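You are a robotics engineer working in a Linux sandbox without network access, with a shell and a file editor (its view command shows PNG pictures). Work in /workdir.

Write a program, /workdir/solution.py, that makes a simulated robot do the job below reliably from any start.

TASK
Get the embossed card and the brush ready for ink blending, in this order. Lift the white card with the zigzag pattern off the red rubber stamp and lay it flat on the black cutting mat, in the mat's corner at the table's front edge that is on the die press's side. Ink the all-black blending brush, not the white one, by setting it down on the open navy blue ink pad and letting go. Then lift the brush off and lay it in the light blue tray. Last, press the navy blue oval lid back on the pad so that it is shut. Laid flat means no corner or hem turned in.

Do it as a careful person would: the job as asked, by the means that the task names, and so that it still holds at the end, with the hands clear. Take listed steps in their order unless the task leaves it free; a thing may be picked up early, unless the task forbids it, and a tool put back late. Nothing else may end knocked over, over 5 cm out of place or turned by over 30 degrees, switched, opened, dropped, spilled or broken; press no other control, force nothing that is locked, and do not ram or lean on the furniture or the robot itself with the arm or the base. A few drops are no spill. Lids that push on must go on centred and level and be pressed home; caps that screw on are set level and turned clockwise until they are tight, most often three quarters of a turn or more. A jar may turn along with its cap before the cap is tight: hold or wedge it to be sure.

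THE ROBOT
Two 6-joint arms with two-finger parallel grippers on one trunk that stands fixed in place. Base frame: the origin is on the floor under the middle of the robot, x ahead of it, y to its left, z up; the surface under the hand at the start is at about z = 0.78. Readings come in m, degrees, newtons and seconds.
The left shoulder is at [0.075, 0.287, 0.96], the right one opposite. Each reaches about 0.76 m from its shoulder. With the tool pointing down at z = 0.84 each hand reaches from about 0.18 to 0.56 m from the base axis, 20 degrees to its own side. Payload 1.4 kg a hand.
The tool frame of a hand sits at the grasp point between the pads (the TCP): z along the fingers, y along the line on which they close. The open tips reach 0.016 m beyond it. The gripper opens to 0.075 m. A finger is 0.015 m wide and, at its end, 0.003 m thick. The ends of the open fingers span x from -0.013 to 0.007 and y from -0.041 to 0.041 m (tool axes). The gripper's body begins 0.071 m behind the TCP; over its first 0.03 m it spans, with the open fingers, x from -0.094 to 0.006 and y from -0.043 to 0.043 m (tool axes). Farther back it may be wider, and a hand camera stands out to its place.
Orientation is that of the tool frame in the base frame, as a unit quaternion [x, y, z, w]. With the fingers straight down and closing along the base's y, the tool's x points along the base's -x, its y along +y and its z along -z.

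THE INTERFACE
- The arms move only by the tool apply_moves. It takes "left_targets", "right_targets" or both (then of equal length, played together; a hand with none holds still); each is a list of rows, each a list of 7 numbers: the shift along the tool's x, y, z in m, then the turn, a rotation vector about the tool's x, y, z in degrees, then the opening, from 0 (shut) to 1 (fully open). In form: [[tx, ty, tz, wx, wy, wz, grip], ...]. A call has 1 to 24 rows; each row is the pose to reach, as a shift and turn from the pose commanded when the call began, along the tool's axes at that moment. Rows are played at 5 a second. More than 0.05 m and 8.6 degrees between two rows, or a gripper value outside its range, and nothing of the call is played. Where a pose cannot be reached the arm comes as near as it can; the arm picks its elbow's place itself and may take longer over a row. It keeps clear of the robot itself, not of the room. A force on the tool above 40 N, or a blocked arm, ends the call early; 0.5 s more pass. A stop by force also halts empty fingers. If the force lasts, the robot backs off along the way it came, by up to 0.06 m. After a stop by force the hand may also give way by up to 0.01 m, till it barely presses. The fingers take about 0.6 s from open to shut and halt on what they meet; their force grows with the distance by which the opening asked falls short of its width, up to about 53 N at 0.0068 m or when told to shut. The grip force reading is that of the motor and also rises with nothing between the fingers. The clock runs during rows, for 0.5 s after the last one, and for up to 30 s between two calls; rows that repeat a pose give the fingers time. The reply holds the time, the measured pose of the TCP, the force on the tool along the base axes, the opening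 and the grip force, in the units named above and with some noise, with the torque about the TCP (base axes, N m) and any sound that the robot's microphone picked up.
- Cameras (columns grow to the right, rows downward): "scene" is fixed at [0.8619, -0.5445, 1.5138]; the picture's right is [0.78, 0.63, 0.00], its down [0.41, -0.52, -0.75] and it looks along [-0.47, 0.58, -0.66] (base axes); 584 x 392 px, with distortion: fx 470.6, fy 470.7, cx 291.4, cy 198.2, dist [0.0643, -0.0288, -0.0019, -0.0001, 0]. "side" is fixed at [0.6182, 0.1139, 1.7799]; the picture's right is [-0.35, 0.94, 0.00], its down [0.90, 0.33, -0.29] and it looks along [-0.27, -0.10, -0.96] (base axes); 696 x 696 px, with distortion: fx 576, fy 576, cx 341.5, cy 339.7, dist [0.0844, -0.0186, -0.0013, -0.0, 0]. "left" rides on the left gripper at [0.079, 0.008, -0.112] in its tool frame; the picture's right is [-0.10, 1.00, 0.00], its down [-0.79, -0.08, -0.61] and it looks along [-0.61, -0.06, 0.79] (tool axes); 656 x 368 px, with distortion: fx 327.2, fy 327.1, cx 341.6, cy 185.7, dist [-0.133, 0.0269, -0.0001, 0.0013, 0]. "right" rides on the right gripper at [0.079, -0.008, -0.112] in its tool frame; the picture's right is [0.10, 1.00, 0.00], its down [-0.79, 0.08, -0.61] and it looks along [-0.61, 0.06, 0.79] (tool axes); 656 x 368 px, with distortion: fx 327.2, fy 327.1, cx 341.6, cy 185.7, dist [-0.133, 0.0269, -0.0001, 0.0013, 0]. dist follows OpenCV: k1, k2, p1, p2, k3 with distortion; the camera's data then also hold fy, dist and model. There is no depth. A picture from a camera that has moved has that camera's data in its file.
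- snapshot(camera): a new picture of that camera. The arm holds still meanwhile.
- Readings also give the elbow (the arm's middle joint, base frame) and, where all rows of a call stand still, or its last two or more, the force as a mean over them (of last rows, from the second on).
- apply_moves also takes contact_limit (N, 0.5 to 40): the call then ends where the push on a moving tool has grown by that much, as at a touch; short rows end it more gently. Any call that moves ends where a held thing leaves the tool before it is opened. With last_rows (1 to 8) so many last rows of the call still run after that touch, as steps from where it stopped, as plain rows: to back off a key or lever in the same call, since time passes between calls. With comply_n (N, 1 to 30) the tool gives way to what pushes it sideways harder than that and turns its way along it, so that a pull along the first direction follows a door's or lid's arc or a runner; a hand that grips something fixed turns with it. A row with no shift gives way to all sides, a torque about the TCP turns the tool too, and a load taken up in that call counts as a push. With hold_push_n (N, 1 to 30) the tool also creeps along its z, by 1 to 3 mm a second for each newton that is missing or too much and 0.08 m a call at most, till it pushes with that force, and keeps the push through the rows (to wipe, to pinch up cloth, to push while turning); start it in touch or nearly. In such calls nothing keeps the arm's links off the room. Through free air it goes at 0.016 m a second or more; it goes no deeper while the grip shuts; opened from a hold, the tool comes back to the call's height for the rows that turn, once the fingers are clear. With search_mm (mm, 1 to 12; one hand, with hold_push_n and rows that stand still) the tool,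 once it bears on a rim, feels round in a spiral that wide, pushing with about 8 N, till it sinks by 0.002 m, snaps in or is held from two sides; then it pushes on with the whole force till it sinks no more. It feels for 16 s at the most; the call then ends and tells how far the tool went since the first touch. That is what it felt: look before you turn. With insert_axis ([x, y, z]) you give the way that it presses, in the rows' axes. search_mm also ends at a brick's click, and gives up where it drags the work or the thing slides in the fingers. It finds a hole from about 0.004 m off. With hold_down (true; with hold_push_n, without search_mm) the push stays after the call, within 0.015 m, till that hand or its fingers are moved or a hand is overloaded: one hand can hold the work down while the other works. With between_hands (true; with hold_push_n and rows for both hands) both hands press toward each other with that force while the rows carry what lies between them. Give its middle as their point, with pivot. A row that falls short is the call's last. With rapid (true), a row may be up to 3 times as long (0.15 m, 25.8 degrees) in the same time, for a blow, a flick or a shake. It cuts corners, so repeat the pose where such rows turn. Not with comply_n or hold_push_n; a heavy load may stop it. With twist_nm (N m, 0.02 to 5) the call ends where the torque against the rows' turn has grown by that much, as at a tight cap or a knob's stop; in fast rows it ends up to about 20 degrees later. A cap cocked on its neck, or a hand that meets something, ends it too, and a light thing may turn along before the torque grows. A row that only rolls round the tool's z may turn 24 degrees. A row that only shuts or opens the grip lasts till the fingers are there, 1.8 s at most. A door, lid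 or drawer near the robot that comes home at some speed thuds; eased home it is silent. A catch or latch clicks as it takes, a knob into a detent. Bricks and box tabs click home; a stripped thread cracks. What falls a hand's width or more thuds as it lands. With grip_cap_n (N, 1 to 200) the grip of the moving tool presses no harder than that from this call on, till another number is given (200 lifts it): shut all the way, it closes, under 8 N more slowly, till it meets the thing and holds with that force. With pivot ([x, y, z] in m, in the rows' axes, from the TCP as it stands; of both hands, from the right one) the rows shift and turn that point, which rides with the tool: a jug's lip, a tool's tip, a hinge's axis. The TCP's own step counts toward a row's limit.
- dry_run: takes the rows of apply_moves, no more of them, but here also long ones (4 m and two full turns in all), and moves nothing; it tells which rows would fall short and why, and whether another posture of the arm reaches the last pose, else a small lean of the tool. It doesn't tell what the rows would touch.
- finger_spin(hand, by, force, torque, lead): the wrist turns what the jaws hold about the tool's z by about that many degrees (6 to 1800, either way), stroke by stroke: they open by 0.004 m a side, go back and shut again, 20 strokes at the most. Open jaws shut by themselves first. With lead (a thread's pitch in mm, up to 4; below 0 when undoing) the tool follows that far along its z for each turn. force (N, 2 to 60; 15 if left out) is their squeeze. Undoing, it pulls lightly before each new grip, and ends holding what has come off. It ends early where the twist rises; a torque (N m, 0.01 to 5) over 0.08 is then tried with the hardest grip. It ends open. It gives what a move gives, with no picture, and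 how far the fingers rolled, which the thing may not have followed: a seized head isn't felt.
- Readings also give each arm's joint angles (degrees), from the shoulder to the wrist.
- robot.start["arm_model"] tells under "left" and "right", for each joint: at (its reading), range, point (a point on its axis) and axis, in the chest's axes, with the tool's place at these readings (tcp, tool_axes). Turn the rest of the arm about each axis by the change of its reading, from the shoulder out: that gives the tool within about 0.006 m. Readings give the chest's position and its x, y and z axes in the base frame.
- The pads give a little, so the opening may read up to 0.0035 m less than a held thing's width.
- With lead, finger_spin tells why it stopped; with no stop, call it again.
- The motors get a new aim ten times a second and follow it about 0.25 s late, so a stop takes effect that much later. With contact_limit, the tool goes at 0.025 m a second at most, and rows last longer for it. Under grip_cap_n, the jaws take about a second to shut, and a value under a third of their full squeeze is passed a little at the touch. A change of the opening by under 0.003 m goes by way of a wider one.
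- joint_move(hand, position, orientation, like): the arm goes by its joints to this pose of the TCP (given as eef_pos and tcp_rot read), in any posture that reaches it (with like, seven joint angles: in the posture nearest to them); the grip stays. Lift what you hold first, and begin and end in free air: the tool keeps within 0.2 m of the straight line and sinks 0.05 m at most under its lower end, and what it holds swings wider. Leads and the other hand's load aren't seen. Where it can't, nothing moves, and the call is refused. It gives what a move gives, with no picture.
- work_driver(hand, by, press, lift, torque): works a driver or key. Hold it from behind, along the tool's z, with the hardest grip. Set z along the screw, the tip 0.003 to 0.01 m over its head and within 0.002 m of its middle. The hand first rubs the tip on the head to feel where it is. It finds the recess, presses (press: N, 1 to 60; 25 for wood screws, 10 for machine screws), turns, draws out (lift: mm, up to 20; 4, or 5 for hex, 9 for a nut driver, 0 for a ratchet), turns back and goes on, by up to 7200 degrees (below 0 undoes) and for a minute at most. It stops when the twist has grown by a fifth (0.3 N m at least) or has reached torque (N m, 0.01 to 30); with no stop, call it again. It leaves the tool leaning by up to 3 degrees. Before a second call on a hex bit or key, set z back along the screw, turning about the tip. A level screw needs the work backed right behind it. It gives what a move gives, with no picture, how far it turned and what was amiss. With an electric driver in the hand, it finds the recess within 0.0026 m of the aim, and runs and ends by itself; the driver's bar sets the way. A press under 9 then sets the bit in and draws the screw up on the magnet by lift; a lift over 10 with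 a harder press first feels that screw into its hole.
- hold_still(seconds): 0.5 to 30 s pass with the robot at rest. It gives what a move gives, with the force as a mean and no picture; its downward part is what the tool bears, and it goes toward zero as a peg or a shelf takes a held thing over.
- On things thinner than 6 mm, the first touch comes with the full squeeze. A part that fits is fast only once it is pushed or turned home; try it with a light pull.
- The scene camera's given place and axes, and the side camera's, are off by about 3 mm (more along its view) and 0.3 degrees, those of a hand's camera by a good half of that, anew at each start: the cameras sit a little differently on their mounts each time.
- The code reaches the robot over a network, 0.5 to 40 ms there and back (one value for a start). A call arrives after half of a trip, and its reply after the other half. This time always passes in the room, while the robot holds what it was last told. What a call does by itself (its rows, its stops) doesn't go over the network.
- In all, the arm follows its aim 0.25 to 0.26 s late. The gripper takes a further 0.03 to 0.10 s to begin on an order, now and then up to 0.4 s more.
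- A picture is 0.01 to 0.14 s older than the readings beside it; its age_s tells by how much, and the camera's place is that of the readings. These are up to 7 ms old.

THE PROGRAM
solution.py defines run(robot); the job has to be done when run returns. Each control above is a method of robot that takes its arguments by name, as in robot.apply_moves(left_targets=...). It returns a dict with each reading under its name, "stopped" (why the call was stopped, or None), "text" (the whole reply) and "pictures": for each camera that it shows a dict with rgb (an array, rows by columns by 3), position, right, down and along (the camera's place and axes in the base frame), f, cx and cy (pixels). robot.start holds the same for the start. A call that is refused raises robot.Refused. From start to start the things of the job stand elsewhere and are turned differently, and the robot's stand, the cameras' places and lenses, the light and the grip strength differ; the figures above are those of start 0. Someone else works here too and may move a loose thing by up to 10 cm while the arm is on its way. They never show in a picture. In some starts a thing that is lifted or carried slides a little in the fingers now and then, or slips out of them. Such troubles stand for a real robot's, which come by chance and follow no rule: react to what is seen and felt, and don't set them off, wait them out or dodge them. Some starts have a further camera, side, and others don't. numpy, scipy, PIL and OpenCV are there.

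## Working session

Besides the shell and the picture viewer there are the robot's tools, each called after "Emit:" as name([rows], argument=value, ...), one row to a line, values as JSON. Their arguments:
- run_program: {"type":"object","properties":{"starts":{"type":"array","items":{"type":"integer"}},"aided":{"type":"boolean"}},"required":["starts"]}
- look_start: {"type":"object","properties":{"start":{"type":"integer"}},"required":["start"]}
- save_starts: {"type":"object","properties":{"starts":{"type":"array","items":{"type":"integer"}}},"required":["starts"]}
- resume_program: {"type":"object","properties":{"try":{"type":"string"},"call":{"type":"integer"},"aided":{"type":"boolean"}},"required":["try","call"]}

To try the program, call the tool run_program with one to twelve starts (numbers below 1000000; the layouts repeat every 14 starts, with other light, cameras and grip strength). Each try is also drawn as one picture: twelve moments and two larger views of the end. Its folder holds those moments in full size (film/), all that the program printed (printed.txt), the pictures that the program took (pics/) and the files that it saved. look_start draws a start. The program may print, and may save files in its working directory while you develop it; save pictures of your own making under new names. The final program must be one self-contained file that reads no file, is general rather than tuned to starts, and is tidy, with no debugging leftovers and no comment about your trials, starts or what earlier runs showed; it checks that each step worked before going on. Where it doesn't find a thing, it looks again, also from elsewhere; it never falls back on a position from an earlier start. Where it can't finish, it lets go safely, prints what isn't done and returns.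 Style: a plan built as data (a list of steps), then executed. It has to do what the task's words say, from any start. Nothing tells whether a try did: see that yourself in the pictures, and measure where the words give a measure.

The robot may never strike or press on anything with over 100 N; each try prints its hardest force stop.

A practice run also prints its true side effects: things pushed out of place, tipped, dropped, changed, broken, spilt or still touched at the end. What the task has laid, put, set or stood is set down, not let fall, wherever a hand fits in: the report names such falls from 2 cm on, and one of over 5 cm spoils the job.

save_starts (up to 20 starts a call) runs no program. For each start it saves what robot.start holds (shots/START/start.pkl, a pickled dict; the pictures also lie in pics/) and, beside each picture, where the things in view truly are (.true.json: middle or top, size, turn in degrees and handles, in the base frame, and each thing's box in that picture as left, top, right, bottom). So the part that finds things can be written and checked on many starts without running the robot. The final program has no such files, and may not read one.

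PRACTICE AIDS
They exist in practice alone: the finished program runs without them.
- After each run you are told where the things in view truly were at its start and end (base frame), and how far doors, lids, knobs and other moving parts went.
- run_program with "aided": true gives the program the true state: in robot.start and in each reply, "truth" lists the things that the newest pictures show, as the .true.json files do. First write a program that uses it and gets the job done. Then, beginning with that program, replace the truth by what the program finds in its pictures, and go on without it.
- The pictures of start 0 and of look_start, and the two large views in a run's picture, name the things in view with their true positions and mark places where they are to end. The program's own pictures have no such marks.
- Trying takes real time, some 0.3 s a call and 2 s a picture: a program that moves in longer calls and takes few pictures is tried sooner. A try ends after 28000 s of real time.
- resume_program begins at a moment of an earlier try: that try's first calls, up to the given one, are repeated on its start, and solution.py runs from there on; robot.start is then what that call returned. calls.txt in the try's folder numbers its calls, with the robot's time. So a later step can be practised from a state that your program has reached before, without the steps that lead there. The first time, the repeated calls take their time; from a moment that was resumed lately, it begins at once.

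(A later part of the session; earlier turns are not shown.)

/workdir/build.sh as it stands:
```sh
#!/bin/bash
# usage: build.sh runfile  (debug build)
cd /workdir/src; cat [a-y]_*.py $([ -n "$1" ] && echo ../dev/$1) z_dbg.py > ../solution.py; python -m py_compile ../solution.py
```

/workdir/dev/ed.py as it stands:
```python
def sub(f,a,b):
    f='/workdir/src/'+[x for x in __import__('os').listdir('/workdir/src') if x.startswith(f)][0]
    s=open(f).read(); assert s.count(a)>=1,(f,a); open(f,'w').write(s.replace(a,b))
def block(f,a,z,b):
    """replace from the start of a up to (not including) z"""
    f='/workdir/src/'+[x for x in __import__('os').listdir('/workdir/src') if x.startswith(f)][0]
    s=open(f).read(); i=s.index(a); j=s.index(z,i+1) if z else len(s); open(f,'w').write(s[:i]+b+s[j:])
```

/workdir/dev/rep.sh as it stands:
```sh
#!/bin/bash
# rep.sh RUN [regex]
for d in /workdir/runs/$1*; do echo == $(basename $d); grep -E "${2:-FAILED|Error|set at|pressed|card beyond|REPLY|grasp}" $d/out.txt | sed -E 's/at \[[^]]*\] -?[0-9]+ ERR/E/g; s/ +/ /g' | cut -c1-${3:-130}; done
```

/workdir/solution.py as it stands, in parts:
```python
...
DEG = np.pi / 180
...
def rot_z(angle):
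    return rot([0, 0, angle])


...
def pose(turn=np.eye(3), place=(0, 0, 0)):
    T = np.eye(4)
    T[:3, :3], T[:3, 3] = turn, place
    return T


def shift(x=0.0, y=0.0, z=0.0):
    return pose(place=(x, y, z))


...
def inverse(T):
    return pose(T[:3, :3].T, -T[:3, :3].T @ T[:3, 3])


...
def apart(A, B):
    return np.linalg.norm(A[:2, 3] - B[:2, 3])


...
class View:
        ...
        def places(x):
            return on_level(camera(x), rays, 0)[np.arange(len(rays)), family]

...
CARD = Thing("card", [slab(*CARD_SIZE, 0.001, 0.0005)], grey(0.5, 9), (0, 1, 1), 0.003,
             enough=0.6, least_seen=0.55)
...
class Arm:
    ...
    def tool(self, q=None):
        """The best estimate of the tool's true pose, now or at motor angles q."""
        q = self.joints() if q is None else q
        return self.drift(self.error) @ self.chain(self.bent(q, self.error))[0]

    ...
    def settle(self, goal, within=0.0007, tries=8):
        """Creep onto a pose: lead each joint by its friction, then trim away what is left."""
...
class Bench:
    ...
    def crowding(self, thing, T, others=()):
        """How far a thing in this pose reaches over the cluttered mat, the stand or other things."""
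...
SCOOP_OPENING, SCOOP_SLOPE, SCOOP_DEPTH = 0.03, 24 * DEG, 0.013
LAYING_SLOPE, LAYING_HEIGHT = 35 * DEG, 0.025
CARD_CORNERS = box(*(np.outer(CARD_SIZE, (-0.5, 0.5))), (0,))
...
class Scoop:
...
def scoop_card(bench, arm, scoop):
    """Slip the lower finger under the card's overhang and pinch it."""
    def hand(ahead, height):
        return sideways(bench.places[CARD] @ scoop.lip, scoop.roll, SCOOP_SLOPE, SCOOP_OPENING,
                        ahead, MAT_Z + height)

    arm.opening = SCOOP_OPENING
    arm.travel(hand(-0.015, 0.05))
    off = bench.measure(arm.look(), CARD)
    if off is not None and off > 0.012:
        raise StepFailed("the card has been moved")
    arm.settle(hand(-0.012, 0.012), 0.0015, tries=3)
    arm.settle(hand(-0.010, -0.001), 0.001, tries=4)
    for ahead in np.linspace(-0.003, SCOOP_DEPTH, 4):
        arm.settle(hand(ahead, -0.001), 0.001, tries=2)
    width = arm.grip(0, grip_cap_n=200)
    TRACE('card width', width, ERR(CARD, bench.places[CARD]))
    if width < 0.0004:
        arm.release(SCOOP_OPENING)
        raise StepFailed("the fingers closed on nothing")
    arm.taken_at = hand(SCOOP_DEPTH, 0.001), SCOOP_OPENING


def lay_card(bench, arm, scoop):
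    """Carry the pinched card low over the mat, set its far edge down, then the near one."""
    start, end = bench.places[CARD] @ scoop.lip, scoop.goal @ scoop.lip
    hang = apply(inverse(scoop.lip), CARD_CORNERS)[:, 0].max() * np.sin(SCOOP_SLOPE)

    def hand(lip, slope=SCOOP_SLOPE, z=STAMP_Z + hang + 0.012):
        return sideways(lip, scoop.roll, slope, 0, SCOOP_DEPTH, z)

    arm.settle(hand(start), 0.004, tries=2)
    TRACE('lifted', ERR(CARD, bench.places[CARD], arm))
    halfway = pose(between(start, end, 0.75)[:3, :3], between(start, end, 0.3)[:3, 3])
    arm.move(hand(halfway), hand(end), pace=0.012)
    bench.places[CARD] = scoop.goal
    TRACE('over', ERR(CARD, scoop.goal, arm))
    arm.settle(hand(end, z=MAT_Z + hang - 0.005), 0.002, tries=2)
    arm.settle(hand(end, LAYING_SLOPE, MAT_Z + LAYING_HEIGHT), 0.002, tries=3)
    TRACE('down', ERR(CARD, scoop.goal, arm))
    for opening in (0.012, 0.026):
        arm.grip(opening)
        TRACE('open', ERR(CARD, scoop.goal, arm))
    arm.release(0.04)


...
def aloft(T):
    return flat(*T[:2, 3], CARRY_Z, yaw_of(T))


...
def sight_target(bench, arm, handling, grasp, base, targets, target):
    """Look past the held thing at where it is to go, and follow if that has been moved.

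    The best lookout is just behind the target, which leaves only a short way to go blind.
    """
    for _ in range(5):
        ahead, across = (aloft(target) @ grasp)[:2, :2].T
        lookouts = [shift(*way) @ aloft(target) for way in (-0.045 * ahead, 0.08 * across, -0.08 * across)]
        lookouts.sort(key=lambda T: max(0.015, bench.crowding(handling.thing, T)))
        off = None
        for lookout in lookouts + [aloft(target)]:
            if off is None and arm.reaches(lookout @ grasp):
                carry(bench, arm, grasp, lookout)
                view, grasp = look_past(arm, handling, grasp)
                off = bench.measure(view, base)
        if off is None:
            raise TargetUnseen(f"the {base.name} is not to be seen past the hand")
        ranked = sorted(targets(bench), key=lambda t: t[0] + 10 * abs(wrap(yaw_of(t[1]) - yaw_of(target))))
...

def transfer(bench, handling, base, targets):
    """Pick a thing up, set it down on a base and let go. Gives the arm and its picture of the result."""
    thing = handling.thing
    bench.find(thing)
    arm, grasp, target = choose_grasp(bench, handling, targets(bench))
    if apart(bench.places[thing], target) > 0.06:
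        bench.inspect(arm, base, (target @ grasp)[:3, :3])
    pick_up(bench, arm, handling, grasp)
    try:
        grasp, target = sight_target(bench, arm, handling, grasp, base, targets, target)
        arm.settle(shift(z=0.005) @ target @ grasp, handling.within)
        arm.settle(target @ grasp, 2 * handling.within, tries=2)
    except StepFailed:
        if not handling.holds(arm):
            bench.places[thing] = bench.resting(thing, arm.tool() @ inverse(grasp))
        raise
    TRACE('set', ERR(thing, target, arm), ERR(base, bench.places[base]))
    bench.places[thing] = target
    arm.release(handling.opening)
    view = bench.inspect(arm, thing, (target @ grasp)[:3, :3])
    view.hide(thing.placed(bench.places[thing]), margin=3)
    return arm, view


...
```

```bash
cd /workdir; dev/rep.sh 016 "FAILED|Error|set at|pressed|card beyond|REPLY" 150
```

```text
== 016_start0
[71] card beyond 0.004686411199560564
[115] set E [-2.7 -1. 0.7] -0.5 tilt 9/9 E [-2.8 -3.5 1.7] 0.5 tilt 0/0
[161] set E [-5.8 -1.5 -3.7] -0.3 tilt 0/3 E [-4.8 -3.5 -0.7] -0.3 tilt 0/0
[209] set E [-3.9 -3.8 1.9] -0.4 tilt 0/0 E [-3.9 -4.8 2.9] -0.4 tilt 0/0
[226] REPLY 293.7 ['heard: snap']
[232] pressed E [-5.4 -1.8 2.8] 0.2 tilt 0/0 E [-4.9 -2.8 2.9] -0.4 tilt 0/0
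[235] card beyond 0.004747804198638794
== 016_start2
[75] card beyond 0.010858592373403309
[118] set E [-5.3 -7.2 2.1] 0.6 tilt 9/8 E [-6.3 -7.4 3.1] 0.6 tilt 0/0
[166] set E [-2.9 -4.5 -0.9] 0.1 tilt 0/1 E [-2.9 -4.5 0.1] -0.9 tilt 0/0
[218] set E [-5.1 -8.4 2.7] 0.2 tilt 0/1 E [-5.1 -7.4 2.7] 1.2 tilt 0/0
[235] REPLY 310.0 ['heard: snap']
[243] pressed E [-5. -7.7 3. ] 0.3 tilt 0/0 E [-5.1 -7.4 2.7] 1.2 tilt 0/0
[246] card beyond 0.010805061718226303
== 016_start4
[81] card beyond 0.007180691400316255
[119] set E [-6.6 -2.2 -0.3] -0.1 tilt 8/9 E [-4.4 -1.6 0.7] -0.1 tilt 0/0
[165] set E [-3. 0.5 -1.7] -0.7 tilt 0/6 E [-5. 1.5 0.3] -0.7 tilt 0/0
[208] set E [-4.3 4.6 1.3] -0.4 tilt 0/1 E [-4.3 4.6 1.3] -0.4 tilt 0/0
[222] REPLY 283.5 ['heard: snap']
[227] pressed E [-3.7 5.1 2.9] -0.7 tilt 0/0 E [-4.3 5.6 1.3] -0.4 tilt 0/0
[232] card beyond 0.007080269204615963
== 016_start5
[69] FAILED the fingers closed on nothing
[107] card beyond 0.045554925226067175
[122] card beyond 0.008137924360872816
[176] set E [ 2.4 0.5 -1.9] 0.4 tilt 9/7 E [ 2.4 -0.5 0.1] -0.6 tilt 0/0
[209] set E [ 4. -4.9 0.4] 0.9 tilt 0/3 E [ 2. -3.9 2.4] -0.1 tilt 0/0
[253] set E [ 1.7 -1.5 -0.3] 0.0 tilt 0/0 E [ 1.7 -1.5 0.7] 0.0 tilt 0/0
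[268] REPLY 330.0 ['heard: snap']
[272] pressed E [ 2.5 -2.1 1.9] -0.2 tilt 0/0 E [ 1.7 -1.5 0.7] 0.0 tilt 0/0
[277] card beyond 0.008222744520218754
== 016_start6
[85] card beyond 0.00871924618603237
[132] set E [ 3.3 6.7 -0.1] -0.5 tilt 8/9 E [2.2 8. 1.9] 0.5 tilt 0/0
[168] set E [4.5 6.3 1.5] 0.8 tilt 0/8 E [1.5 5.3 3.5] -0.2 tilt 0/0
[215] set E [3.5 8.8 1.6] 0.3 tilt 0/0 E [3.5 8.8 1.6] 0.3 tilt 0/0
[233] REPLY 268.3 ['heard: snap']
[238] pressed E [2.6 7.6 3.1] -0.2 tilt 0/0 E [3.5 8.8 1.6] 0.3 tilt 0/0
[243] card beyond 0.008606987812505865
== 016_start7
[76] card beyond 0.008100831248961292
[125] set E [ 0.3 1.2 -1.7] 0.1 tilt 8/9 E [1.7 1.7 0.3] 0.1 tilt 0/0
[157] set E [ 3. -3. -3.4] -0.2 tilt 0/1 E [ 2. -2. -2.4] -0.2 tilt 0/0
[202] set E [ 2.4 -5.1 -1.1] 0.6 tilt 0/1 E [ 2.4 -5.1 -1.1] 0.6 tilt 0/0
[220] REPLY 284.3 ['heard: snap']
[227] pressed E [ 1.6 -5.5 -0.6] 0.7 tilt 0/0 E [ 2.4 -5.1 -1.1] 0.6 tilt 0/0
[230] card beyond 0.008065881222680545
== 016_start8
[72] card beyond 0.00849978364538602
[110] set E [-3.7 0.7 -1.1] -0.2 tilt 9/8 E [-3.2 2.1 -0.1] -0.2 tilt 0/0
[145] set E [-6.8 -0.7 6.4] -0.9 tilt 0/4 E [-5.8 1.3 7.4] -0.9 tilt 0/0
[194] set E [-4.3 0.3 -1.5] 0.2 tilt 0/1 E [-3.3 1.3 0.5] -0.8 tilt 0/0
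[212] REPLY 257.5 ['heard: snap']
[218] pressed E [-2.8 1.7 3.6] 0.7 tilt 0/0 E [-3.3 1.3 0.5] -0.8 tilt 0/0
[221] card beyond 0.00852204394390093
== 016_start9
[85] card beyond 0.011109820018071759
[97] card beyond 0.00762960391939678
[134] set E [ 1.3 -6.1 0.8] 1.1 tilt 9/9 E [ 1.4 -6.6 2.8] 0.1 tilt 0/0
[182] set E [ 1.7 -7.3 3.7] 0.1 tilt 0/3 E [ 2.7 -6.3 5.7] -0.9 tilt 0/0
[222] set E [ 0.9 -3.3 2.1] 0.5 tilt 0/0 E [ 2.9 -4.3 3.1] -1.5 tilt 0/0
[244] pressed E [ 3.7 -2.8 3.3] 0.3 tilt 0/2 E [ 1.9 -3.3 3.1] -3.5 tilt 0/0
[244] FAILED the lid did not snap home
[281] set E [ 1.7 -3.4 5.3] -0.0 tilt 0/1 E [ 1.7 -3.4 4.3] -1.0 tilt 0/0
[299] REPLY 372.2 ['heard: snap']
[304] pressed E [ 2.9 -3.4 5.5] -0.5 tilt 0/0 E [ 1.7 -3.4 4.3] -1.0 tilt 0/0
[309] card beyond 0.007663784087187306
```

```bash
cd /workdir; awk -F'[][]' '$2>=18 && $2<=125' runs/016_start5/out.txt | sed -E 's/ +/ /g' | cut -c1-190; cat runs/016_start5/printed.txt
```

```text
[19] fit rubber stamp 0.6 1.0 at [0.728 0.119 0.782] 7
[19] fit rubber stamp 0.56 0.98 at [0.731 0.123 0.782] 8
[21] fit card 0.86 1.0 at [0.743 0.066 0.788] 38 ERR [ 1.2 -3.5 0.4] -0.0 z [0.789 0.788 0.789 0.789]
[21] fit card 0.88 0.91 at [0.747 0.069 0.788] 38 ERR [ 4.3 -1. 0.4] 0.2 z [0.789 0.788 0.789 0.789]
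[23] look left [0.4986 0.1435 0.8952] grid [-1.4 0.4 -2.2] [ 2.26 -0.05 -0.57] off [ 0. 0.1 0. 0.3 2.1 -0.8] mnt [-0. -0. 0.4]
[25] look left [0.4939 0.107 0.8881] grid [ 0.4 -0.7 -0.8] [0.11 0.13 0.08] off [ 0. 0. -0. 0.9 2.2 -0.7] mnt [-1. -0.5 0.8]
[27] look left [0.4396 0.1641 0.8895] grid [ 1.1 -1. -0.8] [-0.12 0.04 0.18] off [ 0.1 -0.2 -0.2 1.6 2.2 -0.3] mnt [-1. -0. 1.2]
[29] look left [0.5163 0.1705 0.8981] grid [ 0.1 -0. -0. ] [-0.04 -0.01 -0. ] off [ 0.1 -0.2 -0.2 1.6 2.1 -0.3] mnt [-1.3 0.2 1.2]
[31] look left [0.4762 0.1999 0.8909] grid [ 0.5 -0.5 -0.3] [-0.19 0.02 0.18] off [ 0.3 -0.4 -0.3 1.9 2.2 0. ] mnt [-1.2 0.1 1.2]
[31] mat by hand 0.92 at [ 0.705 -0.104 0.779] 0 ERR [-1.1 -2.1 -0.7] 0.3 tilt 0/0
[33] look left [0.6642 0.1456 0.9009]
[33] fit card 0.81 1.0 at [0.743 0.068 0.787] 39 ERR [ 0.3 -1.3 -0.8] 0.7 z [0.789 0.788 0.789 0.789]
[33] fit rubber stamp 0.51 0.67 at [0.728 0.119 0.78 ] 7 ERR [ 0.6 -2.8 -2. ] -0.0 tilt 0/0
[33] scoop plan [-0.043 0.009 0. ] 0 1 0
[38] settle 2 [0.7134 0.0746 0.8192] [ 0.8 -0.6 2.1] [-0.7 -1.9 0.6] [0.0, 1.1, 1.2]
[39] settle 0 [0.7134 0.0746 0.8072] [ 0.6 -0.5 1.8] [0. 0. 0.] [-10.5, 5.2, 2.0]
[40] settle 0 [0.703 0.0767 0.8062] [-1.9 -0.6 -0.8] [-1.3 -0.4 -0.8] [8.7, -2.7, -2.0]
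[41] settle 0 [0.6926 0.0788 0.8062] [-2.7 -0.9 -0.7] [-1.8 -0.6 -0.7] [11.8, -4.2, -3.1]
[42] settle 0 [0.6822 0.081 0.8062] [-2.4 -1.3 -0.5] [-1.5 -0.9 -0.5] [7.2, -2.5, -1.6]
[43] settle 0 [0.6719 0.0831 0.8062] [-2.5 -0.2 -0.5] [-1.6 -0.1 -0.5] [7.8, -2.1, -2.9]
[44] settle 0 [0.6615 0.0852 0.8062] [-2.3 -0.4 -0.1] [-1.5 -0.2 -0.1] [5.8, -1.9, -2.2]
[48] look left [0.6481 0.1333 0.8984]
[48] fit card 0.8 0.91 at [0.692 0.077 0.788] 38 ERR [ 0.3 -2.3 -0.4] 0.5 z [0.789 0.789 0.789 0.789]
[48] fit rubber stamp 0.55 0.62 at [0.727 0.118 0.78 ] 7 ERR [ 0.3 -3.6 -2. ] 0.6 tilt 0/0
[48] scoop plan [-0. 0. 0.] 0 1 0
[51] look left [0.6141 0.1096 0.8602]
[51] fit card 0.65 0.56 at [0.693 0.08 0.786] 38 ERR [ 1.5 0.6 -2.2] 0.6 z [0.789 0.789 0.789 0.789]
[54] settle 2 [0.615 0.1121 0.817 ] [ 0.8 -1.6 3. ] [ 1.4 -4.8 10.3] [-2.0, 0.3, -1.7]
[57] settle 2 [0.6163 0.1105 0.804 ] [-0.5 0.6 -0.2] [ 1.7 -2.3 3.6] [-3.4, 1.8, 0.2]
[59] settle 1 [0.6206 0.105 0.804 ] [0.7 1. 0.9] [1.8 2. 2.6] [-4.6, 2.7, 1.0]
[61] settle 1 [0.6238 0.1008 0.804 ] [-0.1 0.3 -0.1] [ 0.5 -0.1 -1.6] [-3.4, 1.0, 1.9]
[63] settle 1 [0.6271 0.0966 0.804 ] [ 0.4 0. -0.2] [ 0.7 -0.2 -0.5] [-3.1, 1.5, 2.5]
[65] settle 1 [0.6304 0.0924 0.804 ] [1.1 0.5 0.4] [2.7 2.4 0.1] [-3.9, 0.6, 3.3]
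[66] card width 0.0 at [0.693 0.08 0.786] 38 ERR [-6.5 5.1 -2.2] -4.3 z [0.789 0.789 0.789 0.789]
[68] settle 0 [0.6223 0.1006 0.8076] [-0.5 -1. -0. ] [-1. -2.7 -0. ] [4.1, -1.8, -3.0]
[69] settle 0 [0.6095 0.1171 0.8171] [ 1.8 -0.1 3.4] [ 1.2 -0.1 3.4] [6.0, -1.3, -5.8]
[69] FAILED the fingers closed on nothing
[71] STEP lift the card off the stamp and lay it on the mat 87.0
[73] look left [0.6518 0.1394 0.901 ]
[73] fit card 0.8 1.0 at [0.701 0.074 0.787] 43 ERR [ 0.8 -1.2 -0.6] 0.5 z [0.789 0.789 0.789 0.789]
[73] fit rubber stamp 0.57 0.65 at [0.728 0.12 0.78 ] 7 ERR [ 0.7 -2.3 -2. ] 0.8 tilt 0/0
[73] scoop plan [-0. 0. 0.] 0 1 0
[76] look left [0.6194 0.099 0.8614]
[76] fit card 0.63 0.56 at [0.701 0.075 0.786] 43 ERR [ 1.6 0. -2.2] 0.6 z [0.789 0.789 0.789 0.789]
[78] settle 1 [0.6207 0.1002 0.817 ] [0.7 0.9 0.4] [2. 0.3 3.5] [-3.7, 0.3, 1.3]
[80] settle 1 [0.6221 0.0988 0.804 ] [-0.1 -0.3 -0.6] [ 1.6 -0.6 2.2] [-3.1, -0.4, 1.2]
[82] settle 1 [0.6268 0.0936 0.804 ] [ 1.5 -0.4 0.4] [ 2.9 -0.8 2.1] [-3.2, 1.3, 0.2]
[84] settle 1 [0.6305 0.0897 0.804 ] [ 1.7 -0.4 0. ] [ 2. -1.1 -0.2] [-3.6, 1.7, 2.1]
[86] settle 1 [0.6341 0.0858 0.804 ] [ 0.6 0.5 -0.3] [1.2 0.1 0.5] [-3.4, 2.1, 3.0]
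[88] settle 1 [0.6377 0.0819 0.804 ] [1.4 0.7 0.9] [2.9 3.1 1.5] [-3.4, 1.0, 2.6]
[89] card width 0.0011 at [0.701 0.075 0.786] 43 ERR [-9.7 4.5 -7.7] -6.5 z [0.801 0.783 0.791 0.803]
[90] settle 0 [0.6336 0.0864 0.8532] [ 0.4 -1. 1.3] [0. 0. 0.] [3.6, -2.4, -3.0]
[91] look left [0.6331 0.0874 0.8519]
[91] lifted at [0.701 0.075 0.786] 43 ERR [ -1.2 -10.2 -36.2] -10.2 z [0.847 0.796 0.797 0.852]
[94] look left [0.502 0.0654 0.848 ]
[94] over at [0.556 0.106 0.782] 90 ERR [ 3.6 -15.5 -35.3] -11.5 z [0.839 0.789 0.795 0.85 ]
[95] settle 0 [0.5018 0.0641 0.8302] [ 0.7 -1.6 0.5] [0. 0. 0.] [-3.1, 4.3, 2.7]
[96] settle 0 [0.5039 0.0641 0.8186] [ 0.5 -0.9 0.4] [0. 0. 0.] [0.1, 0.2, -3.6]
[97] look left [0.5033 0.065 0.8182]
[97] down at [0.556 0.106 0.782] 90 ERR [ 3.1 -20. -15. ] -17.0 z [0.807 0.783 0.785 0.817]
[99] look left [0.5033 0.0653 0.8184]
[99] open at [0.556 0.106 0.782] 90 ERR [-38.4 -44.3 -2.8] -2.4 z [0.783 0.788 0.789 0.783]
[101] look left [0.5034 0.0649 0.8184]
[101] open at [0.556 0.106 0.782] 90 ERR [-38.4 -44.3 -2.8] -2.4 z [0.783 0.788 0.789 0.783]
[103] settle 0 [0.4939 0.0651 0.8252] [0.2 0.2 0.1] [0. 0. 0.] [4.7, -3.8, -3.3]
[104] settle 0 [0.4751 0.0651 0.8385] [1.2 0.7 0.9] [1.6 1.9 0.9] [2.4, -1.8, -2.2]
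[104] STEP have the card lie flat in the mat's corner 127.0
[107] look left [0.5431 0.1474 0.8995]
[107] fit card 0.08 0.9 at [0.557 0.096 0.782] 90 ERR [-37.8 -53.8 -2.8] -2.1 z [0.783 0.788 0.789 0.783]
[107] fit card 0.9 0.6 at [0.596 0.148 0.786] 93 ERR [ 1.3 -1.9 1.7] 0.5 z [0.783 0.788 0.789 0.783]
[107] mat 0.8245614035087719 at [ 0.707 -0.105 0.779] 0 ERR [ 1.4 -3.5 -0.6] 0.2 tilt 0/0
[107] card beyond 0.045554925226067175
[112] settle 2 [0.5939 0.149 0.8096] [-0.9 -0.6 0.1] [ 3.6 -2.3 2.7] [-7.3, 1.8, 0.7]
[113] settle 0 [0.5939 0.149 0.7976] [ 0.2 -0.9 -0.9] [0. 0. 0.] [1.2, 0.8, 0.4]
[114] settle 0 [0.5859 0.1404 0.7965] [-2.8 -2.4 -1.4] [-1.8 -1.6 -1.4] [8.2, -1.4, -0.3]
[115] settle 0 [0.5779 0.1317 0.7964] [-2.5 -1.5 -1.3] [-1.6 -1. -1.3] [7.7, -2.1, 0.1]
[116] settle 0 [0.5698 0.1231 0.7963] [-0.7 -0.6 -1.6] [-0.4 -0.4 -1.6] [7.2, -2.0, 0.9]
[117] settle 0 [0.5618 0.1145 0.7961] [-1.6 -0.5 -1.6] [-1. -0.4 -1.6] [7.8, -1.9, -0.7]
[118] settle 0 [0.5538 0.1058 0.796 ] [-3.8 -1.8 -1.9] [-2.5 -1.2 -1.9] [7.1, -1.6, 0.2]
[122] look left [0.5446 0.1526 0.8892]
[122] fit card 0.97 0.88 at [0.56 0.105 0.783] 87 ERR [ 1.4 -2.9 1.5] 0.6 z [0.783 0.783 0.783 0.783]
[122] mat 0.9090909090909091 at [ 0.708 -0.105 0.78 ] 0 ERR [ 1.8 -2.7 -0.1] 0.3 tilt 0/0
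[122] card beyond 0.008137924360872816
[122] STEP set the black brush down on the ink pad 153.3
Trying to lift the card off the stamp and lay it on the mat: the fingers closed on nothing
All done.
```

```bash
cd /workdir; awk -F'[][]' '$2>=186 && $2<=250' runs/016_start9/out.txt | sed -E 's/ +/ /g' | cut -c1-190; ls runs/016_start9 | head -60 | tr '\n' ' '
```

```text
[188] look right [ 0.3198 -0.3088 0.8934]
[188] fit black brush 0.97 1.0 at [ 0.318 -0.34 0.787] 85 ERR [ 2.6 -6.8 3.2] 0.3 tilt 0/0
[188] fit tray 0.95 0.67 at [ 0.316 -0.34 0.785] 59 ERR [ 2.2 -5.6 4.8] 0.2 tilt 0/0
[188] tray room 0.013333041553982572
[188] STEP press the lid on the ink pad 246.5
[188] grasp right 0.3 6.0 [ 0. 0. -1.] -1.0
[190] look right [ 0.3365 -0.107 0.8965]
[190] fit ink pad 0.95 1.0 at [ 0.371 -0.091 0.783] 18 ERR [ 3.2 -2.9 2.6] -0.4 tilt 0/0
[192] look right [ 0.2597 -0.1393 0.8937]
[192] fit lid 0.94 1.0 at [ 0.262 -0.103 0.784] 90 ERR [ 1.6 -2.6 4.5] -0.3 tilt 0/0
[197] settle 2 [ 0.2616 -0.1026 0.8235] [0.3 1.1 0.7] [1.6 3.1 3. ] [-1.0, -3.5, 0.3]
[198] look right [ 0.2614 -0.1037 0.8228]
[198] fit lid 0.89 1.0 at [ 0.262 -0.103 0.785] 90 ERR [ 1.5 -3.1 5.2] -0.2 tilt 0/0
[199] settle 0 [ 0.2615 -0.1031 0.8172] [0.6 0.5 0.5] [0. 0. 0.] [0.6, 0.0, 1.4]
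[200] settle 0 [ 0.2615 -0.1031 0.8102] [0.9 0.6 0.8] [0. 0. 0.] [0.0, -0.2, 1.1]
[201] settle 0 [ 0.2615 -0.1031 0.8042] [0.7 0.5 1.1] [0. 0. 0.] [1.3, 0.1, 2.1]
[202] width 0.0672
[203] settle 0 [ 0.2615 -0.1031 0.8162] [0.6 0.1 0.4] [0. 0. 0.] [2.5, 1.6, -2.4]
[204] settle 0 [ 0.2615 -0.1031 0.835 ] [0.9 0.2 1.5] [0. 0. 0.] [-1.5, -2.4, -1.6]
[207] look right [ 0.4111 -0.0799 0.8384]
[207] in hand 0.96 at [ 0.413 -0.079 0.821] 18 ERR [ 2.2 -3.3 5.3] -0.0 tilt 1/1 change [-2.1 -0.1 -1.9 -0.1 -0.2 -0. ]
[207] fit ink pad 0.81 0.25 at [ 0.368 -0.091 0.784] 20 ERR [-0.5 -3.3 3.7] 2.0 tilt 0/0
[210] look right [ 0.3452 -0.0214 0.8277]
[210] in hand 0.96 at [ 0.347 -0.021 0.811] 17 ERR [ 3. -3. 6.5] -0.5 tilt 1/1 change [ 0. -0. 0. 0.1 0.1 -0. ]
[210] fit ink pad 0.95 0.75 at [ 0.371 -0.092 0.783] 17 ERR [ 2.9 -4.3 3.1] -1.5 tilt 0/0
[213] settle 0 [ 0.369 -0.0928 0.8193] [ 0.2 -1. 0.3] [0. 0. 0.] [2.0, 1.6, 1.2]
[214] look right [ 0.3688 -0.0917 0.8189]
[214] in hand 0.96 at [ 0.371 -0.091 0.802] 17 ERR [ 2.7 -2.3 4.9] -0.4 tilt 0/1 change [ 0. -0. -0. 0. 0. -0.]
[214] fit ink pad 0.0 0.0 at [ 0.371 -0.092 0.78 ] 17 ERR [ 2.9 -4.3 0. ] -1.5 tilt 0/0
[219] settle 4 [ 0.369 -0.0928 0.8132] [0.1 0.4 0.3] [2.7 0.6 3.5] [-5.2, -2.4, -0.1]
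[221] settle 1 [ 0.369 -0.0928 0.8082] [-1.2 -0.9 -2.8] [-1.8 -1. -6.3] [4.9, 3.3, 5.5]
[222] look right [ 0.3702 -0.0918 0.811 ]
[222] set at [ 0.371 -0.092 0.791] 17 ERR [ 0.9 -3.3 2.1] 0.5 tilt 0/0 at [ 0.371 -0.092 0.783] 17 ERR [ 2.9 -4.3 3.1] -1.5 tilt 0/0
[224] settle 0 [ 0.3695 -0.0917 0.8199] [0.9 0.7 2.2] [0.6 0.4 2.2] [-0.3, 0.8, -2.3]
[225] settle 0 [ 0.3694 -0.0919 0.8429] [0.7 1.5 1.9] [-0.3 2.1 1.9] [-3.0, -0.6, -2.7]
[228] look right [ 0.3443 -0.1017 0.8916]
[228] fit lid 0.96 1.0 at [ 0.373 -0.092 0.791] 17 ERR [ 2.7 -3.8 3.3] 0.3 tilt 0/2
[232] settle 0 [ 0.3727 -0.0918 0.8243] [0.9 0.2 0.4] [0. 0. 0.] [-3.0, -2.0, 1.7]
[233] press 0.012 [-1.1, -1.1, 4.9] [-0.0004 0.0001 -0.0004]
[234] press 0.017 [2.1, 1.3, 8.7] [-0.0004 0.0001 -0.0007]
[235] press 0.022 [-0.7, -0.2, 9.1] [-0.0005 0. -0.0013]
[236] press 0.027 [-0.5, -1.1, 11.1] [-0.0004 0.0001 -0.0016]
[237] press 0.032 [-0.2, -0.1, 14.0] [-0.0004 0.0001 -0.0018]
[238] press 0.037 [-0.3, -0.4, 14.9] [-0.0005 0.0001 -0.0019]
[239] press 0.042 [-0.6, -1.2, 18.3] [-0.0005 0.0002 -0.0022]
[240] press 0.047 [-0.8, -0.6, 19.5] [-0.0005 0.0002 -0.0024]
[241] press 0.052 [0.3, -0.4, 22.9] [-0.0006 0.0003 -0.0026]
[242] press 0.057 [-0.1, -0.4, 25.2] [-0.0006 0.0003 -0.0028]
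[244] look right [ 0.3675 -0.0945 0.8421]
[244] pressed at [ 0.373 -0.092 0.791] 17 ERR [ 3.7 -2.8 3.3] 0.3 tilt 0/2 at [ 0.371 -0.092 0.783] 17 ERR [ 1.9 -3.3 3.1] -3.5 tilt 0/0
[244] FAILED the lid did not snap home
[246] STEP press the lid on the ink pad 316.4
[246] grasp right 0.3 6.0 [ 0. 0. -1.] -1.0
[248] look right [ 0.3429 -0.099 0.8921]
[248] fit lid 0.91 1.0 at [ 0.372 -0.092 0.791] 17 ERR [ 2.9 -3.3 3. ] 0.3 tilt 0/2
calls.txt film film.png out.txt pics printed.txt solution.py v004_scene.pkl v004_side.pkl v006_scene.pkl v006_side.pkl v008_left.pkl v010_left.pkl v012_left.pkl v014_left.pkl v016_left.pkl v019_scene.pkl v019_side.pkl v021_scene.pkl v021_side.pkl v023_left.pkl v025_left.pkl v027_left.pkl v029_left.pkl v031_left.pkl v033_left.pkl v050_left.pkl v053_left.pkl v069_left.pkl v072_left.pkl v075_left.pkl v077_left.pkl v079_left.pkl v085_left.pkl v097_left.pkl v101_scene.pkl v101_side.pkl v103_scene.pkl v103_side.pkl v105_scene.pkl v105_side.pkl v107_scene.pkl v107_side.pkl v110_left.pkl v112_left.pkl v116_left.pkl v127_left.pkl v131_left.pkl v134_left.pkl v140_left.pkl v144_right.pkl v146_right.pkl v148_right.pkl v150_right.pkl v152_right.pkl v155_right.pkl v157_right.pkl v160_right.pkl v173_right.pkl v177_right.pkl 
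```

```bash
cd /workdir; for d in runs/01[456]*; do echo == $d; grep -B8 "card width" $d/out.txt | grep -E "fit card|card width|settle" | sed -E 's/at \[[^]]*\] -?[0-9]+ ERR/E/g; s/ +/ /g' | sed -n '1p;3p;7p;8p' | cut -c1-120;  grep -E "lifted|down at|open at" $d/out.txt | sed -E 's/at \[[^]]*\] -?[0-9]+ ERR/E/g; s/ +/ /g' | sed -n '2p;4p'; done
```

```text
== runs/014_start0
[41] fit card 0.63 0.56 E [-2.2 3.1 -0. ] 0.3 z [0.789 0.789 0.789 0.789]
[45] settle 1 [0.6164 0.1106 0.804 ] [-0.1 -0.4 0.1] [ 1. 0.3 -0.4] [-3.8, 1.3, 3.1]
[50] settle 1 [0.6307 0.0926 0.804 ] [-0.3 0.1 -0.1] [ 0.1 -0.7 -0.6] [-4.1, 2.4, 1.8]
[51] card width 0.0012 E [-9.2 8.4 -4.3] -3.0 z [0.8 0.784 0.789 0.8 ]
[59] down E [ -7.8 2.7 -14.5] -3.1 z [0.811 0.783 0.783 0.813]
[63] open E [-7.3 3.2 -8.5] -3.9 z [0.802 0.783 0.783 0.798]
== runs/014_start10
[53] fit card 0.69 0.57 E [ 0.3 2.5 -0. ] -0.4 z [0.789 0.789 0.789 0.789]
[59] settle 2 [0.4316 0.5144 0.804 ] [-0.7 -0.6 -1.2] [-0.5 -0.4 -3. ] [-3.5, 0.5, 3.9]
[67] settle 1 [0.4546 0.5151 0.804 ] [-0.7 0.5 -1.5] [-1. 0.8 -3.4] [-1.5, -1.2, 3.4]
[68] card width 0.0012 E [-8.9 0.2 -3.8] -5.6 z [0.801 0.785 0.789 0.796]
[76] down E [ -0.1 0.4 -16.2] -6.4 z [0.818 0.783 0.783 0.813]
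[80] open E [ 0.7 2.6 -10.5] -6.2 z [0.807 0.783 0.783 0.801]
== runs/014_start2
[42] fit card 0.73 0.57 E [-4.7 -2.8 -0. ] 0.5 z [0.789 0.789 0.789 0.789]
[47] settle 1 [0.6098 0.2062 0.804 ] [-0.1 -0.3 -1.1] [-0.1 0. -1.8] [-3.8, 0.8, 2.8]
[55] settle 1 [0.6271 0.191 0.804 ] [ 0.1 0.5 -1.1] [ 0.7 -0.1 -0.8] [-4.7, 0.2, 3.3]
[56] card width 0.0013 E [-12.2 1.7 -3.5] -4.4 z [0.8 0.787 0.789 0.794]
[67] down E [-10.4 -5.8 -15.5] -4.8 z [0.817 0.783 0.783 0.811]
[71] open E [-9.9 -5.3 -9.2] -5.6 z [0.804 0.783 0.783 0.799]
== runs/014_start3
[42] fit card 0.54 0.59 E [ 4.7 4.6 -0. ] 0.4 z [0.789 0.789 0.789 0.789]
[48] settle 3 [0.6231 0.1151 0.804 ] [-1.5 -0.2 -1.5] [-2. -0.3 -5.8] [-0.5, -0.2, 0.8]
[56] settle 1 [0.6372 0.0968 0.804 ] [-0.4 -1.3 -1.6] [-0.5 -2. -3.5] [-4.2, 2.0, 2.5]
[57] card width 0.0013 E [-2.1 10.2 -3.7] -4.5 z [0.798 0.787 0.789 0.797]
[65] down E [ 0.5 6.3 -14.8] -4.2 z [0.81 0.783 0.784 0.814]
[69] open E [-0.3 8.3 -7. ] -6.5 z [0.799 0.783 0.783 0.795]
== runs/014_start4
[52] fit card 0.42 0.58 E [-2.6 1.9 -0. ] 0.5 z [0.789 0.789 0.789 0.789]
[56] settle 0 [0.6162 0.1124 0.804 ] [ 0.5 -0.1 -0.9] [0. 0. 0.] [-3.5, 2.4, 5.8]
[64] settle 1 [0.6301 0.0941 0.804 ] [-0.5 0.2 -1.4] [-0.3 -0.1 -1.5] [-4.4, 1.9, 4.2]
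[65] card width 0.0012 E [-10.7 10.2 -4.3] -3.1 z [0.799 0.784 0.79 0.8 ]
[74] down E [ -8.2 2.3 -14.8] -3.1 z [0.81 0.783 0.784 0.814]
[78] open E [-7.5 3.1 -7.3] -3.7 z [0.8 0.783 0.783 0.795]
== runs/014_start8
[57] fit card 0.74 0.58 E [-2.5 3. -0. ] -0.3 z [0.789 0.789 0.789 0.789]
[63] settle 3 [0.6626 0.3528 0.804 ] [-1.7 -0. -1.6] [-2.4 0.7 -6.3] [-2.3, 0.6, 2.7]
[71] settle 1 [0.6821 0.3405 0.804 ] [-0.5 -1.2 -1.8] [-0.3 -1.8 -3.6] [-5.8, 0.8, 3.0]
[72] card width 0.0012 E [-12.3 6.8 -3.5] -5.0 z [0.803 0.785 0.789 0.793]
[80] down E [ -7.5 4.3 -12. ] -4.8 z [0.815 0.783 0.783 0.799]
[84] open E [-7. 5.3 -7.5] -4.8 z [0.802 0.784 0.783 0.793]
== runs/015_start0
== runs/015_start8
== runs/016_start0
[41] fit card 0.67 0.56 E [-3.4 -2. -1.4] 0.2 z [0.789 0.789 0.789 0.789]
[45] settle 1 [0.6139 0.1086 0.804 ] [-0.6 -0.7 -0.7] [ 0.8 -0.8 -0.7] [-3.7, 1.7, 3.3]
[52] settle 0 [0.6282 0.0906 0.804 ] [-0.3 -0.7 -0.8] [0. 0. 0.] [-4.6, 2.0, 2.0]
[53] card width 0.0012 E [-9.6 3.5 -5.7] -3.7 z [0.799 0.785 0.789 0.8 ]
[61] down E [ -6.3 -2.7 -13.9] -3.5 z [0.81 0.783 0.784 0.813]
[65] open E [-5.3 -2.2 -7.2] -4.7 z [0.801 0.784 0.783 0.795]
== runs/016_start2
[42] fit card 0.72 0.56 E [-5.3 -6.1 -1.1] 0.6 z [0.789 0.789 0.789 0.789]
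[47] settle 3 [0.6075 0.202 0.804 ] [-1.4 0. -1.6] [-2.5 -0.5 -7.4] [-1.9, 1.2, 3.8]
[55] settle 1 [0.6248 0.1867 0.804 ] [ 0.1 0.1 -1.9] [ 0.7 -0. -3.9] [-4.9, 1.3, 4.4]
[56] card width 0.0013 E [-14.3 -1.1 -5.4] -4.9 z [0.802 0.784 0.789 0.798]
[65] down E [ -7.9 -10.3 -12.9] -5.4 z [0.814 0.783 0.783 0.81 ]
[69] open E [-7.9 -9.6 -6.4] -6.2 z [0.802 0.783 0.783 0.796]
== runs/016_start4
[51] fit card 0.41 0.58 E [-4.9 0.1 -1.2] 0.5 z [0.789 0.789 0.789 0.789]
[53] settle 0 [0.6122 0.1107 0.804 ] [ 0.6 -0.7 -1. ] [0. 0. 0.] [-6.2, 1.1, 4.2]
[61] settle 1 [0.6263 0.0925 0.804 ] [-1.4 -0.4 -1.1] [-1.4 -2. -2.2] [-1.9, 1.2, 2.6]
[62] card width 0.0016 E [-12.7 8. -4.7] -3.4 z [0.799 0.783 0.79 0.802]
[71] down E [ -8. -1.7 -15. ] -4.1 z [0.81 0.783 0.784 0.814]
[75] open E [-6.7 -1.7 -8. ] -4.8 z [0.801 0.783 0.783 0.796]
== runs/016_start5
[51] fit card 0.65 0.56 E [ 1.5 0.6 -2.2] 0.6 z [0.789 0.789 0.789 0.789]
[57] settle 2 [0.6163 0.1105 0.804 ] [-0.5 0.6 -0.2] [ 1.7 -2.3 3.6] [-3.4, 1.8, 0.2]
[65] settle 1 [0.6304 0.0924 0.804 ] [1.1 0.5 0.4] [2.7 2.4 0.1] [-3.9, 0.6, 3.3]
[66] card width 0.0 E [-6.5 5.1 -2.2] -4.3 z [0.789 0.789 0.789 0.789]
[97] down E [ 3.1 -20. -15. ] -17.0 z [0.807 0.783 0.785 0.817]
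[101] open E [-38.4 -44.3 -2.8] -2.4 z [0.783 0.788 0.789 0.783]
== runs/016_start6
[51] fit card 0.65 0.57 E [2.6 5.6 0.2] 0.7 z [0.789 0.789 0.789 0.789]
[57] settle 3 [0.6206 0.1126 0.804 ] [-1.8 0.3 -1.7] [-3.1 -0.3 -6.9] [-3.0, 2.1, 2.8]
[65] settle 1 [0.6349 0.0947 0.804 ] [-0.6 -0.4 -1.7] [-0.9 -0.5 -3.7] [-2.8, 1.4, 2.9]
[66] card width 0.0012 E [-4.1 13.1 -4.8] -4.1 z [0.8 0.783 0.79 0.803]
[75] down E [ -2. 2.7 -13.2] -4.3 z [0.808 0.783 0.785 0.815]
[79] open E [-0.5 2.4 -5.2] -5.5 z [0.799 0.783 0.783 0.794]
== runs/016_start7
[49] fit card 0.65 0.56 E [ 2.5 -3.2 -2.1] -0.1 z [0.789 0.789 0.789 0.789]
[52] settle 0 [0.6195 0.1067 0.804 ] [ 0.4 -0.9 -0.2] [0. 0. 0.] [-6.0, 1.7, 3.5]
[56] settle 0 [0.6337 0.0885 0.804 ] [ 0.3 -0.6 -1. ] [0. 0. 0.] [-3.7, 2.3, 2.5]
[57] card width 0.0015 E [-5.2 3.8 -6.8] -4.3 z [0.799 0.784 0.79 0.802]
[66] down E [ -0.7 -5.4 -18.6] -5.0 z [0.812 0.783 0.784 0.817]
[70] open E [ -0.4 -4.7 -10.9] -6.5 z [0.802 0.783 0.783 0.797]
== runs/016_start8
[43] fit card 0.76 0.58 E [-1.4 -2.7 -2.1] -0.2 z [0.789 0.789 0.789 0.789]
[47] settle 1 [0.661 0.3521 0.804 ] [-0.4 -0.7 -1. ] [ 1. -0.6 -1.3] [-4.3, -0.1, 3.8]
[52] settle 0 [0.6804 0.3398 0.804 ] [ 0.5 -0.3 -1.2] [0. 0. 0.] [-4.7, -1.1, 2.9]
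[53] card width 0.0012 E [-12.9 1. -5.6] -6.1 z [0.803 0.786 0.789 0.792]
[62] down E [ -4.5 -4.1 -12.5] -6.3 z [0.817 0.783 0.783 0.802]
[66] open E [-3.2 -2.8 -7.8] -5.6 z [0.804 0.786 0.783 0.793]
== runs/016_start9
[53] fit card 0.65 0.57 E [ 0.4 -9.3 0.8] 0.3 z [0.789 0.789 0.789 0.789]
[58] settle 3 [0.6183 0.1002 0.804 ] [-2.7 0.8 -2.8] [ -4.8 1. -12.6] [-1.7, 1.9, 4.4]
[66] settle 1 [0.6322 0.0819 0.804 ] [-2. 1.4 -3.1] [-1.7 1.9 -7.9] [-2.4, 1.1, 4.7]
[67] card width 0.0014 E [-9.6 -1.3 -4.7] -5.8 z [0.799 0.783 0.791 0.805]
[75] down E [ -1.2 -10.9 -11.1] -6.3 z [0.807 0.783 0.785 0.814]
[79] open E [ -0.7 -10.9 -3.1] -7.1 z [0.798 0.783 0.783 0.793]
```

```bash
cd /workdir; for d in runs/01[56]*; do echo == $d; sed -n '/STEP press/,$p' $d/out.txt | grep -A1 "in hand" | grep "fit ink" | sed -E 's/at \[[^]]*\] -?[0-9]+ ERR/E/g; s/ +/ /g' | cut -c1-100 | head -1; done
```

```text
== runs/015_start0
== runs/015_start8
== runs/016_start0
[190] fit ink pad 0.89 0.24 E [-3.7 -3.5 2.4] 0.5 tilt 0/0
== runs/016_start2
[201] fit ink pad 0.89 0.24 E [-6.6 -9. 1.9] 0.5 tilt 0/0
== runs/016_start4
[192] fit ink pad 0.89 0.23 E [-5. 5.1 1.9] -0.3 tilt 0/0
== runs/016_start5
[233] fit ink pad 0.87 0.2 E [ 1.8 -1.4 0.6] -0.4 tilt 0/0
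== runs/016_start6
[199] fit ink pad 0.88 0.21 E [1.7 7.5 1.6] 0.0 tilt 0/0
== runs/016_start7
[188] fit ink pad 0.88 0.23 E [ 1.8 -5.4 -0.8] 0.7 tilt 0/0
== runs/016_start8
[176] fit ink pad 0.89 0.24 E [-4.1 1.1 0.4] -0.9 tilt 0/0
== runs/016_start9
[207] fit ink pad 0.81 0.25 E [-0.5 -3.3 3.7] 2.0 tilt 0/0
```

```bash
cd /workdir; for d in runs/016*; do echo == $d; sed -n '/STEP press/,$p' $d/out.txt | grep -B3 "set at" | grep settle | sed -E 's/\[ ?0\.[0-9]+ +-?0\.[0-9]+ +0\.[0-9]+ *\]//; s/ +/ /g' | cut -c1-100; done
```

```text
== runs/016_start0
[206] settle 7 [-0.7 0.2 0.8] [ 0.6 1.4 -0.3] [-0.6, -1.1, -0.2]
[208] settle 1 [ 0.3 -0.5 -1. ] [ 0.6 -0.6 0.5] [-4.1, 5.6, 0.0]
== runs/016_start2
[215] settle 4 [ 0.1 0.6 -0.8] [4.3 2.3 1.4] [-5.3, 3.5, -1.2]
[217] settle 1 [0.9 0.4 0.6] [ 0.2 0.9 -2.2] [2.8, -1.9, 1.9]
== runs/016_start4
[206] settle 4 [0. 0.2 0.4] [2.6 1.1 4.1] [-1.8, -0.2, -0.2]
[207] settle 0 [-0.3 -0.4 -0.7] [0. 0. 0.] [0.4, 1.3, 0.7]
== runs/016_start5
[251] settle 7 [-0.7 -0.1 -0.5] [2.8 0.5 4.1] [-2.6, -0.3, -0.1]
[252] settle 0 [-0.6 -0. 0.1] [0. 0. 0.] [-2.7, -1.3, 1.3]
== runs/016_start6
[213] settle 3 [0. 0.5 0.1] [1.9 3.7 4.1] [-3.1, -2.1, 1.0]
[214] settle 0 [0.6 1. 0.5] [0. 0. 0.] [-1.3, -0.8, 2.3]
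== runs/016_start7
[200] settle 4 [0.3 0.5 0.5] [4.4 1.6 3.9] [-4.1, 3.8, -1.0]
[201] settle 0 [0.6 0.3 0.7] [0. 0. 0.] [3.8, -3.9, 0.5]
== runs/016_start8
[191] settle 7 [-0.1 -0.3 -0.9] [ 3.3 -2.1 2.5] [-4.3, 1.2, 1.1]
[193] settle 1 [-1.4 0.1 -1.2] [-1.9 0.2 -2.3] [2.9, -0.6, 2.8]
== runs/016_start9
[219] settle 4 [0.1 0.4 0.3] [2.7 0.6 3.5] [-5.2, -2.4, -0.1]
[221] settle 1 [-1.2 -0.9 -2.8] [-1.8 -1. -6.3] [4.9, 3.3, 5.5]
[278] settle 5 [-0.3 0. -0.7] [3. 1.7 4.2] [-4.4, -2.0, 0.4]
[280] settle 1 [-0.4 -0.7 0.2] [-1.1 -0.8 -2.6] [2.0, 1.5, 4.2]
```

```bash
cd /workdir; for d in runs/016*; do echo -n "$(basename $d): "; sed -n '/STEP set the/,/STEP press/p' $d/out.txt | grep -A1 "in hand" | grep " fit " | awk '{ if ($3=="ink") printf "pad %s/%s  ", $5,$6; else printf "tray %s/%s  ", $4,$5}'; echo; done
```

```text
016_start0: pad 0.84/0.15  pad 0.97/1.0  pad 0.93/0.43  tray 0.93/0.41  tray 0.9/0.56  
016_start2: pad 0.95/0.62  pad 0.93/0.52  tray 0.96/0.39  tray 0.97/0.58  
016_start4: pad 0.95/1.0  pad 0.92/0.52  tray 0.95/0.35  tray 0.92/0.48  
016_start5: pad 0.81/0.12  pad 0.94/0.91  pad 0.93/0.45  tray 0.93/0.41  tray 0.89/0.55  
016_start6: pad 0.95/0.62  pad 0.93/0.55  tray 0.94/0.42  tray 0.91/0.48  
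016_start7: pad 0.95/0.68  pad 0.93/0.52  tray 0.95/0.34  tray 0.91/0.48  
016_start8: pad 0.84/0.16  pad 0.96/0.89  pad 0.93/0.44  tray 0.9/0.43  tray 0.94/0.56  
016_start9: pad 0.96/1.0  pad 0.92/0.47  tray 0.95/0.42  tray 0.93/0.55  
```

```bash
cd /workdir/dev; python - <<'E'
from ed import *
sub('g','''    """Look past the held thing at where it is to go, and follow if that has been moved.

    The best lookout is just behind the target, which leaves only a short way to go blind.
    """
''','''    """Look past the held thing at where it is to go, and follow if that has been moved."""
''')
sub('g','''        ahead, across = (aloft(target) @ grasp)[:2, :2].T
        lookouts = [shift(*way) @ aloft(target) for way in (-0.045 * ahead, 0.08 * across, -0.08 * across)]
        lookouts.sort(key=lambda T: max(0.015, bench.crowding(handling.thing, T)))
''','''        lookouts = [aloft(target) @ shift(y=aside) for aside in (0.08, -0.08)]
        lookouts.sort(key=lambda T: (max(0.015, bench.crowding(handling.thing, T)), apart(T, arm.tool())))
''')
sub('g','''        arm.settle(shift(z=0.005) @ target @ grasp, handling.within)
        arm.settle(target @ grasp, 2 * handling.within, tries=2)
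''','''        lower(arm, target @ grasp, handling.within)
''')
sub('g','''def transfer(''','''def lower(arm, goal, within):
    """Come straight down on a pose, and do it over if the joints' friction leads the hand astray."""
    for _ in range(3):
        arm.settle(shift(z=0.005) @ goal, within)
        if np.hypot(*arm.settle(goal, 2 * within, tries=2)[:2]) < 2 * within:
            return


def transfer(''')
sub('f','''    arm.settle(hand(-0.010, -0.001), 0.001, tries=4)
    for ahead in np.linspace(-0.003, SCOOP_DEPTH, 4):
        arm.settle(hand(ahead, -0.001), 0.001, tries=2)
''','''    felt = -0.004 - arm.settle(hand(-0.010, -0.004), 0.001, tries=3)[2]     # where the mat really is
    for ahead in np.linspace(-0.006, SCOOP_DEPTH, 4):
        arm.settle(hand(ahead, felt - 0.001), 0.001, tries=2)
''')
sub('f','''LAYING_SLOPE, LAYING''','''PINCH_TURN = 4.5 * DEG      # how far the closing finger turns a card that it takes off centre
LAYING_SLOPE, LAYING''')
sub('f','''    start, end = bench.places[CARD] @ scoop.lip, scoop.goal @ scoop.lip
''','''    start = bench.places[CARD] @ scoop.lip
    end = scoop.goal @ scoop.lip @ pose(rot_z(-PINCH_TURN * np.sign(inverse(scoop.lip)[1, 3])))
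''')
E
cd ..; ./build.sh; grep -n "PINCH_TURN" solution.py
```

```text
1037:PINCH_TURN = 4.5 * DEG      # how far the closing finger turns a card that it takes off centre
1169:    end = scoop.goal @ scoop.lip @ pose(rot_z(-PINCH_TURN * np.sign(inverse(scoop.lip)[1, 3])))
```

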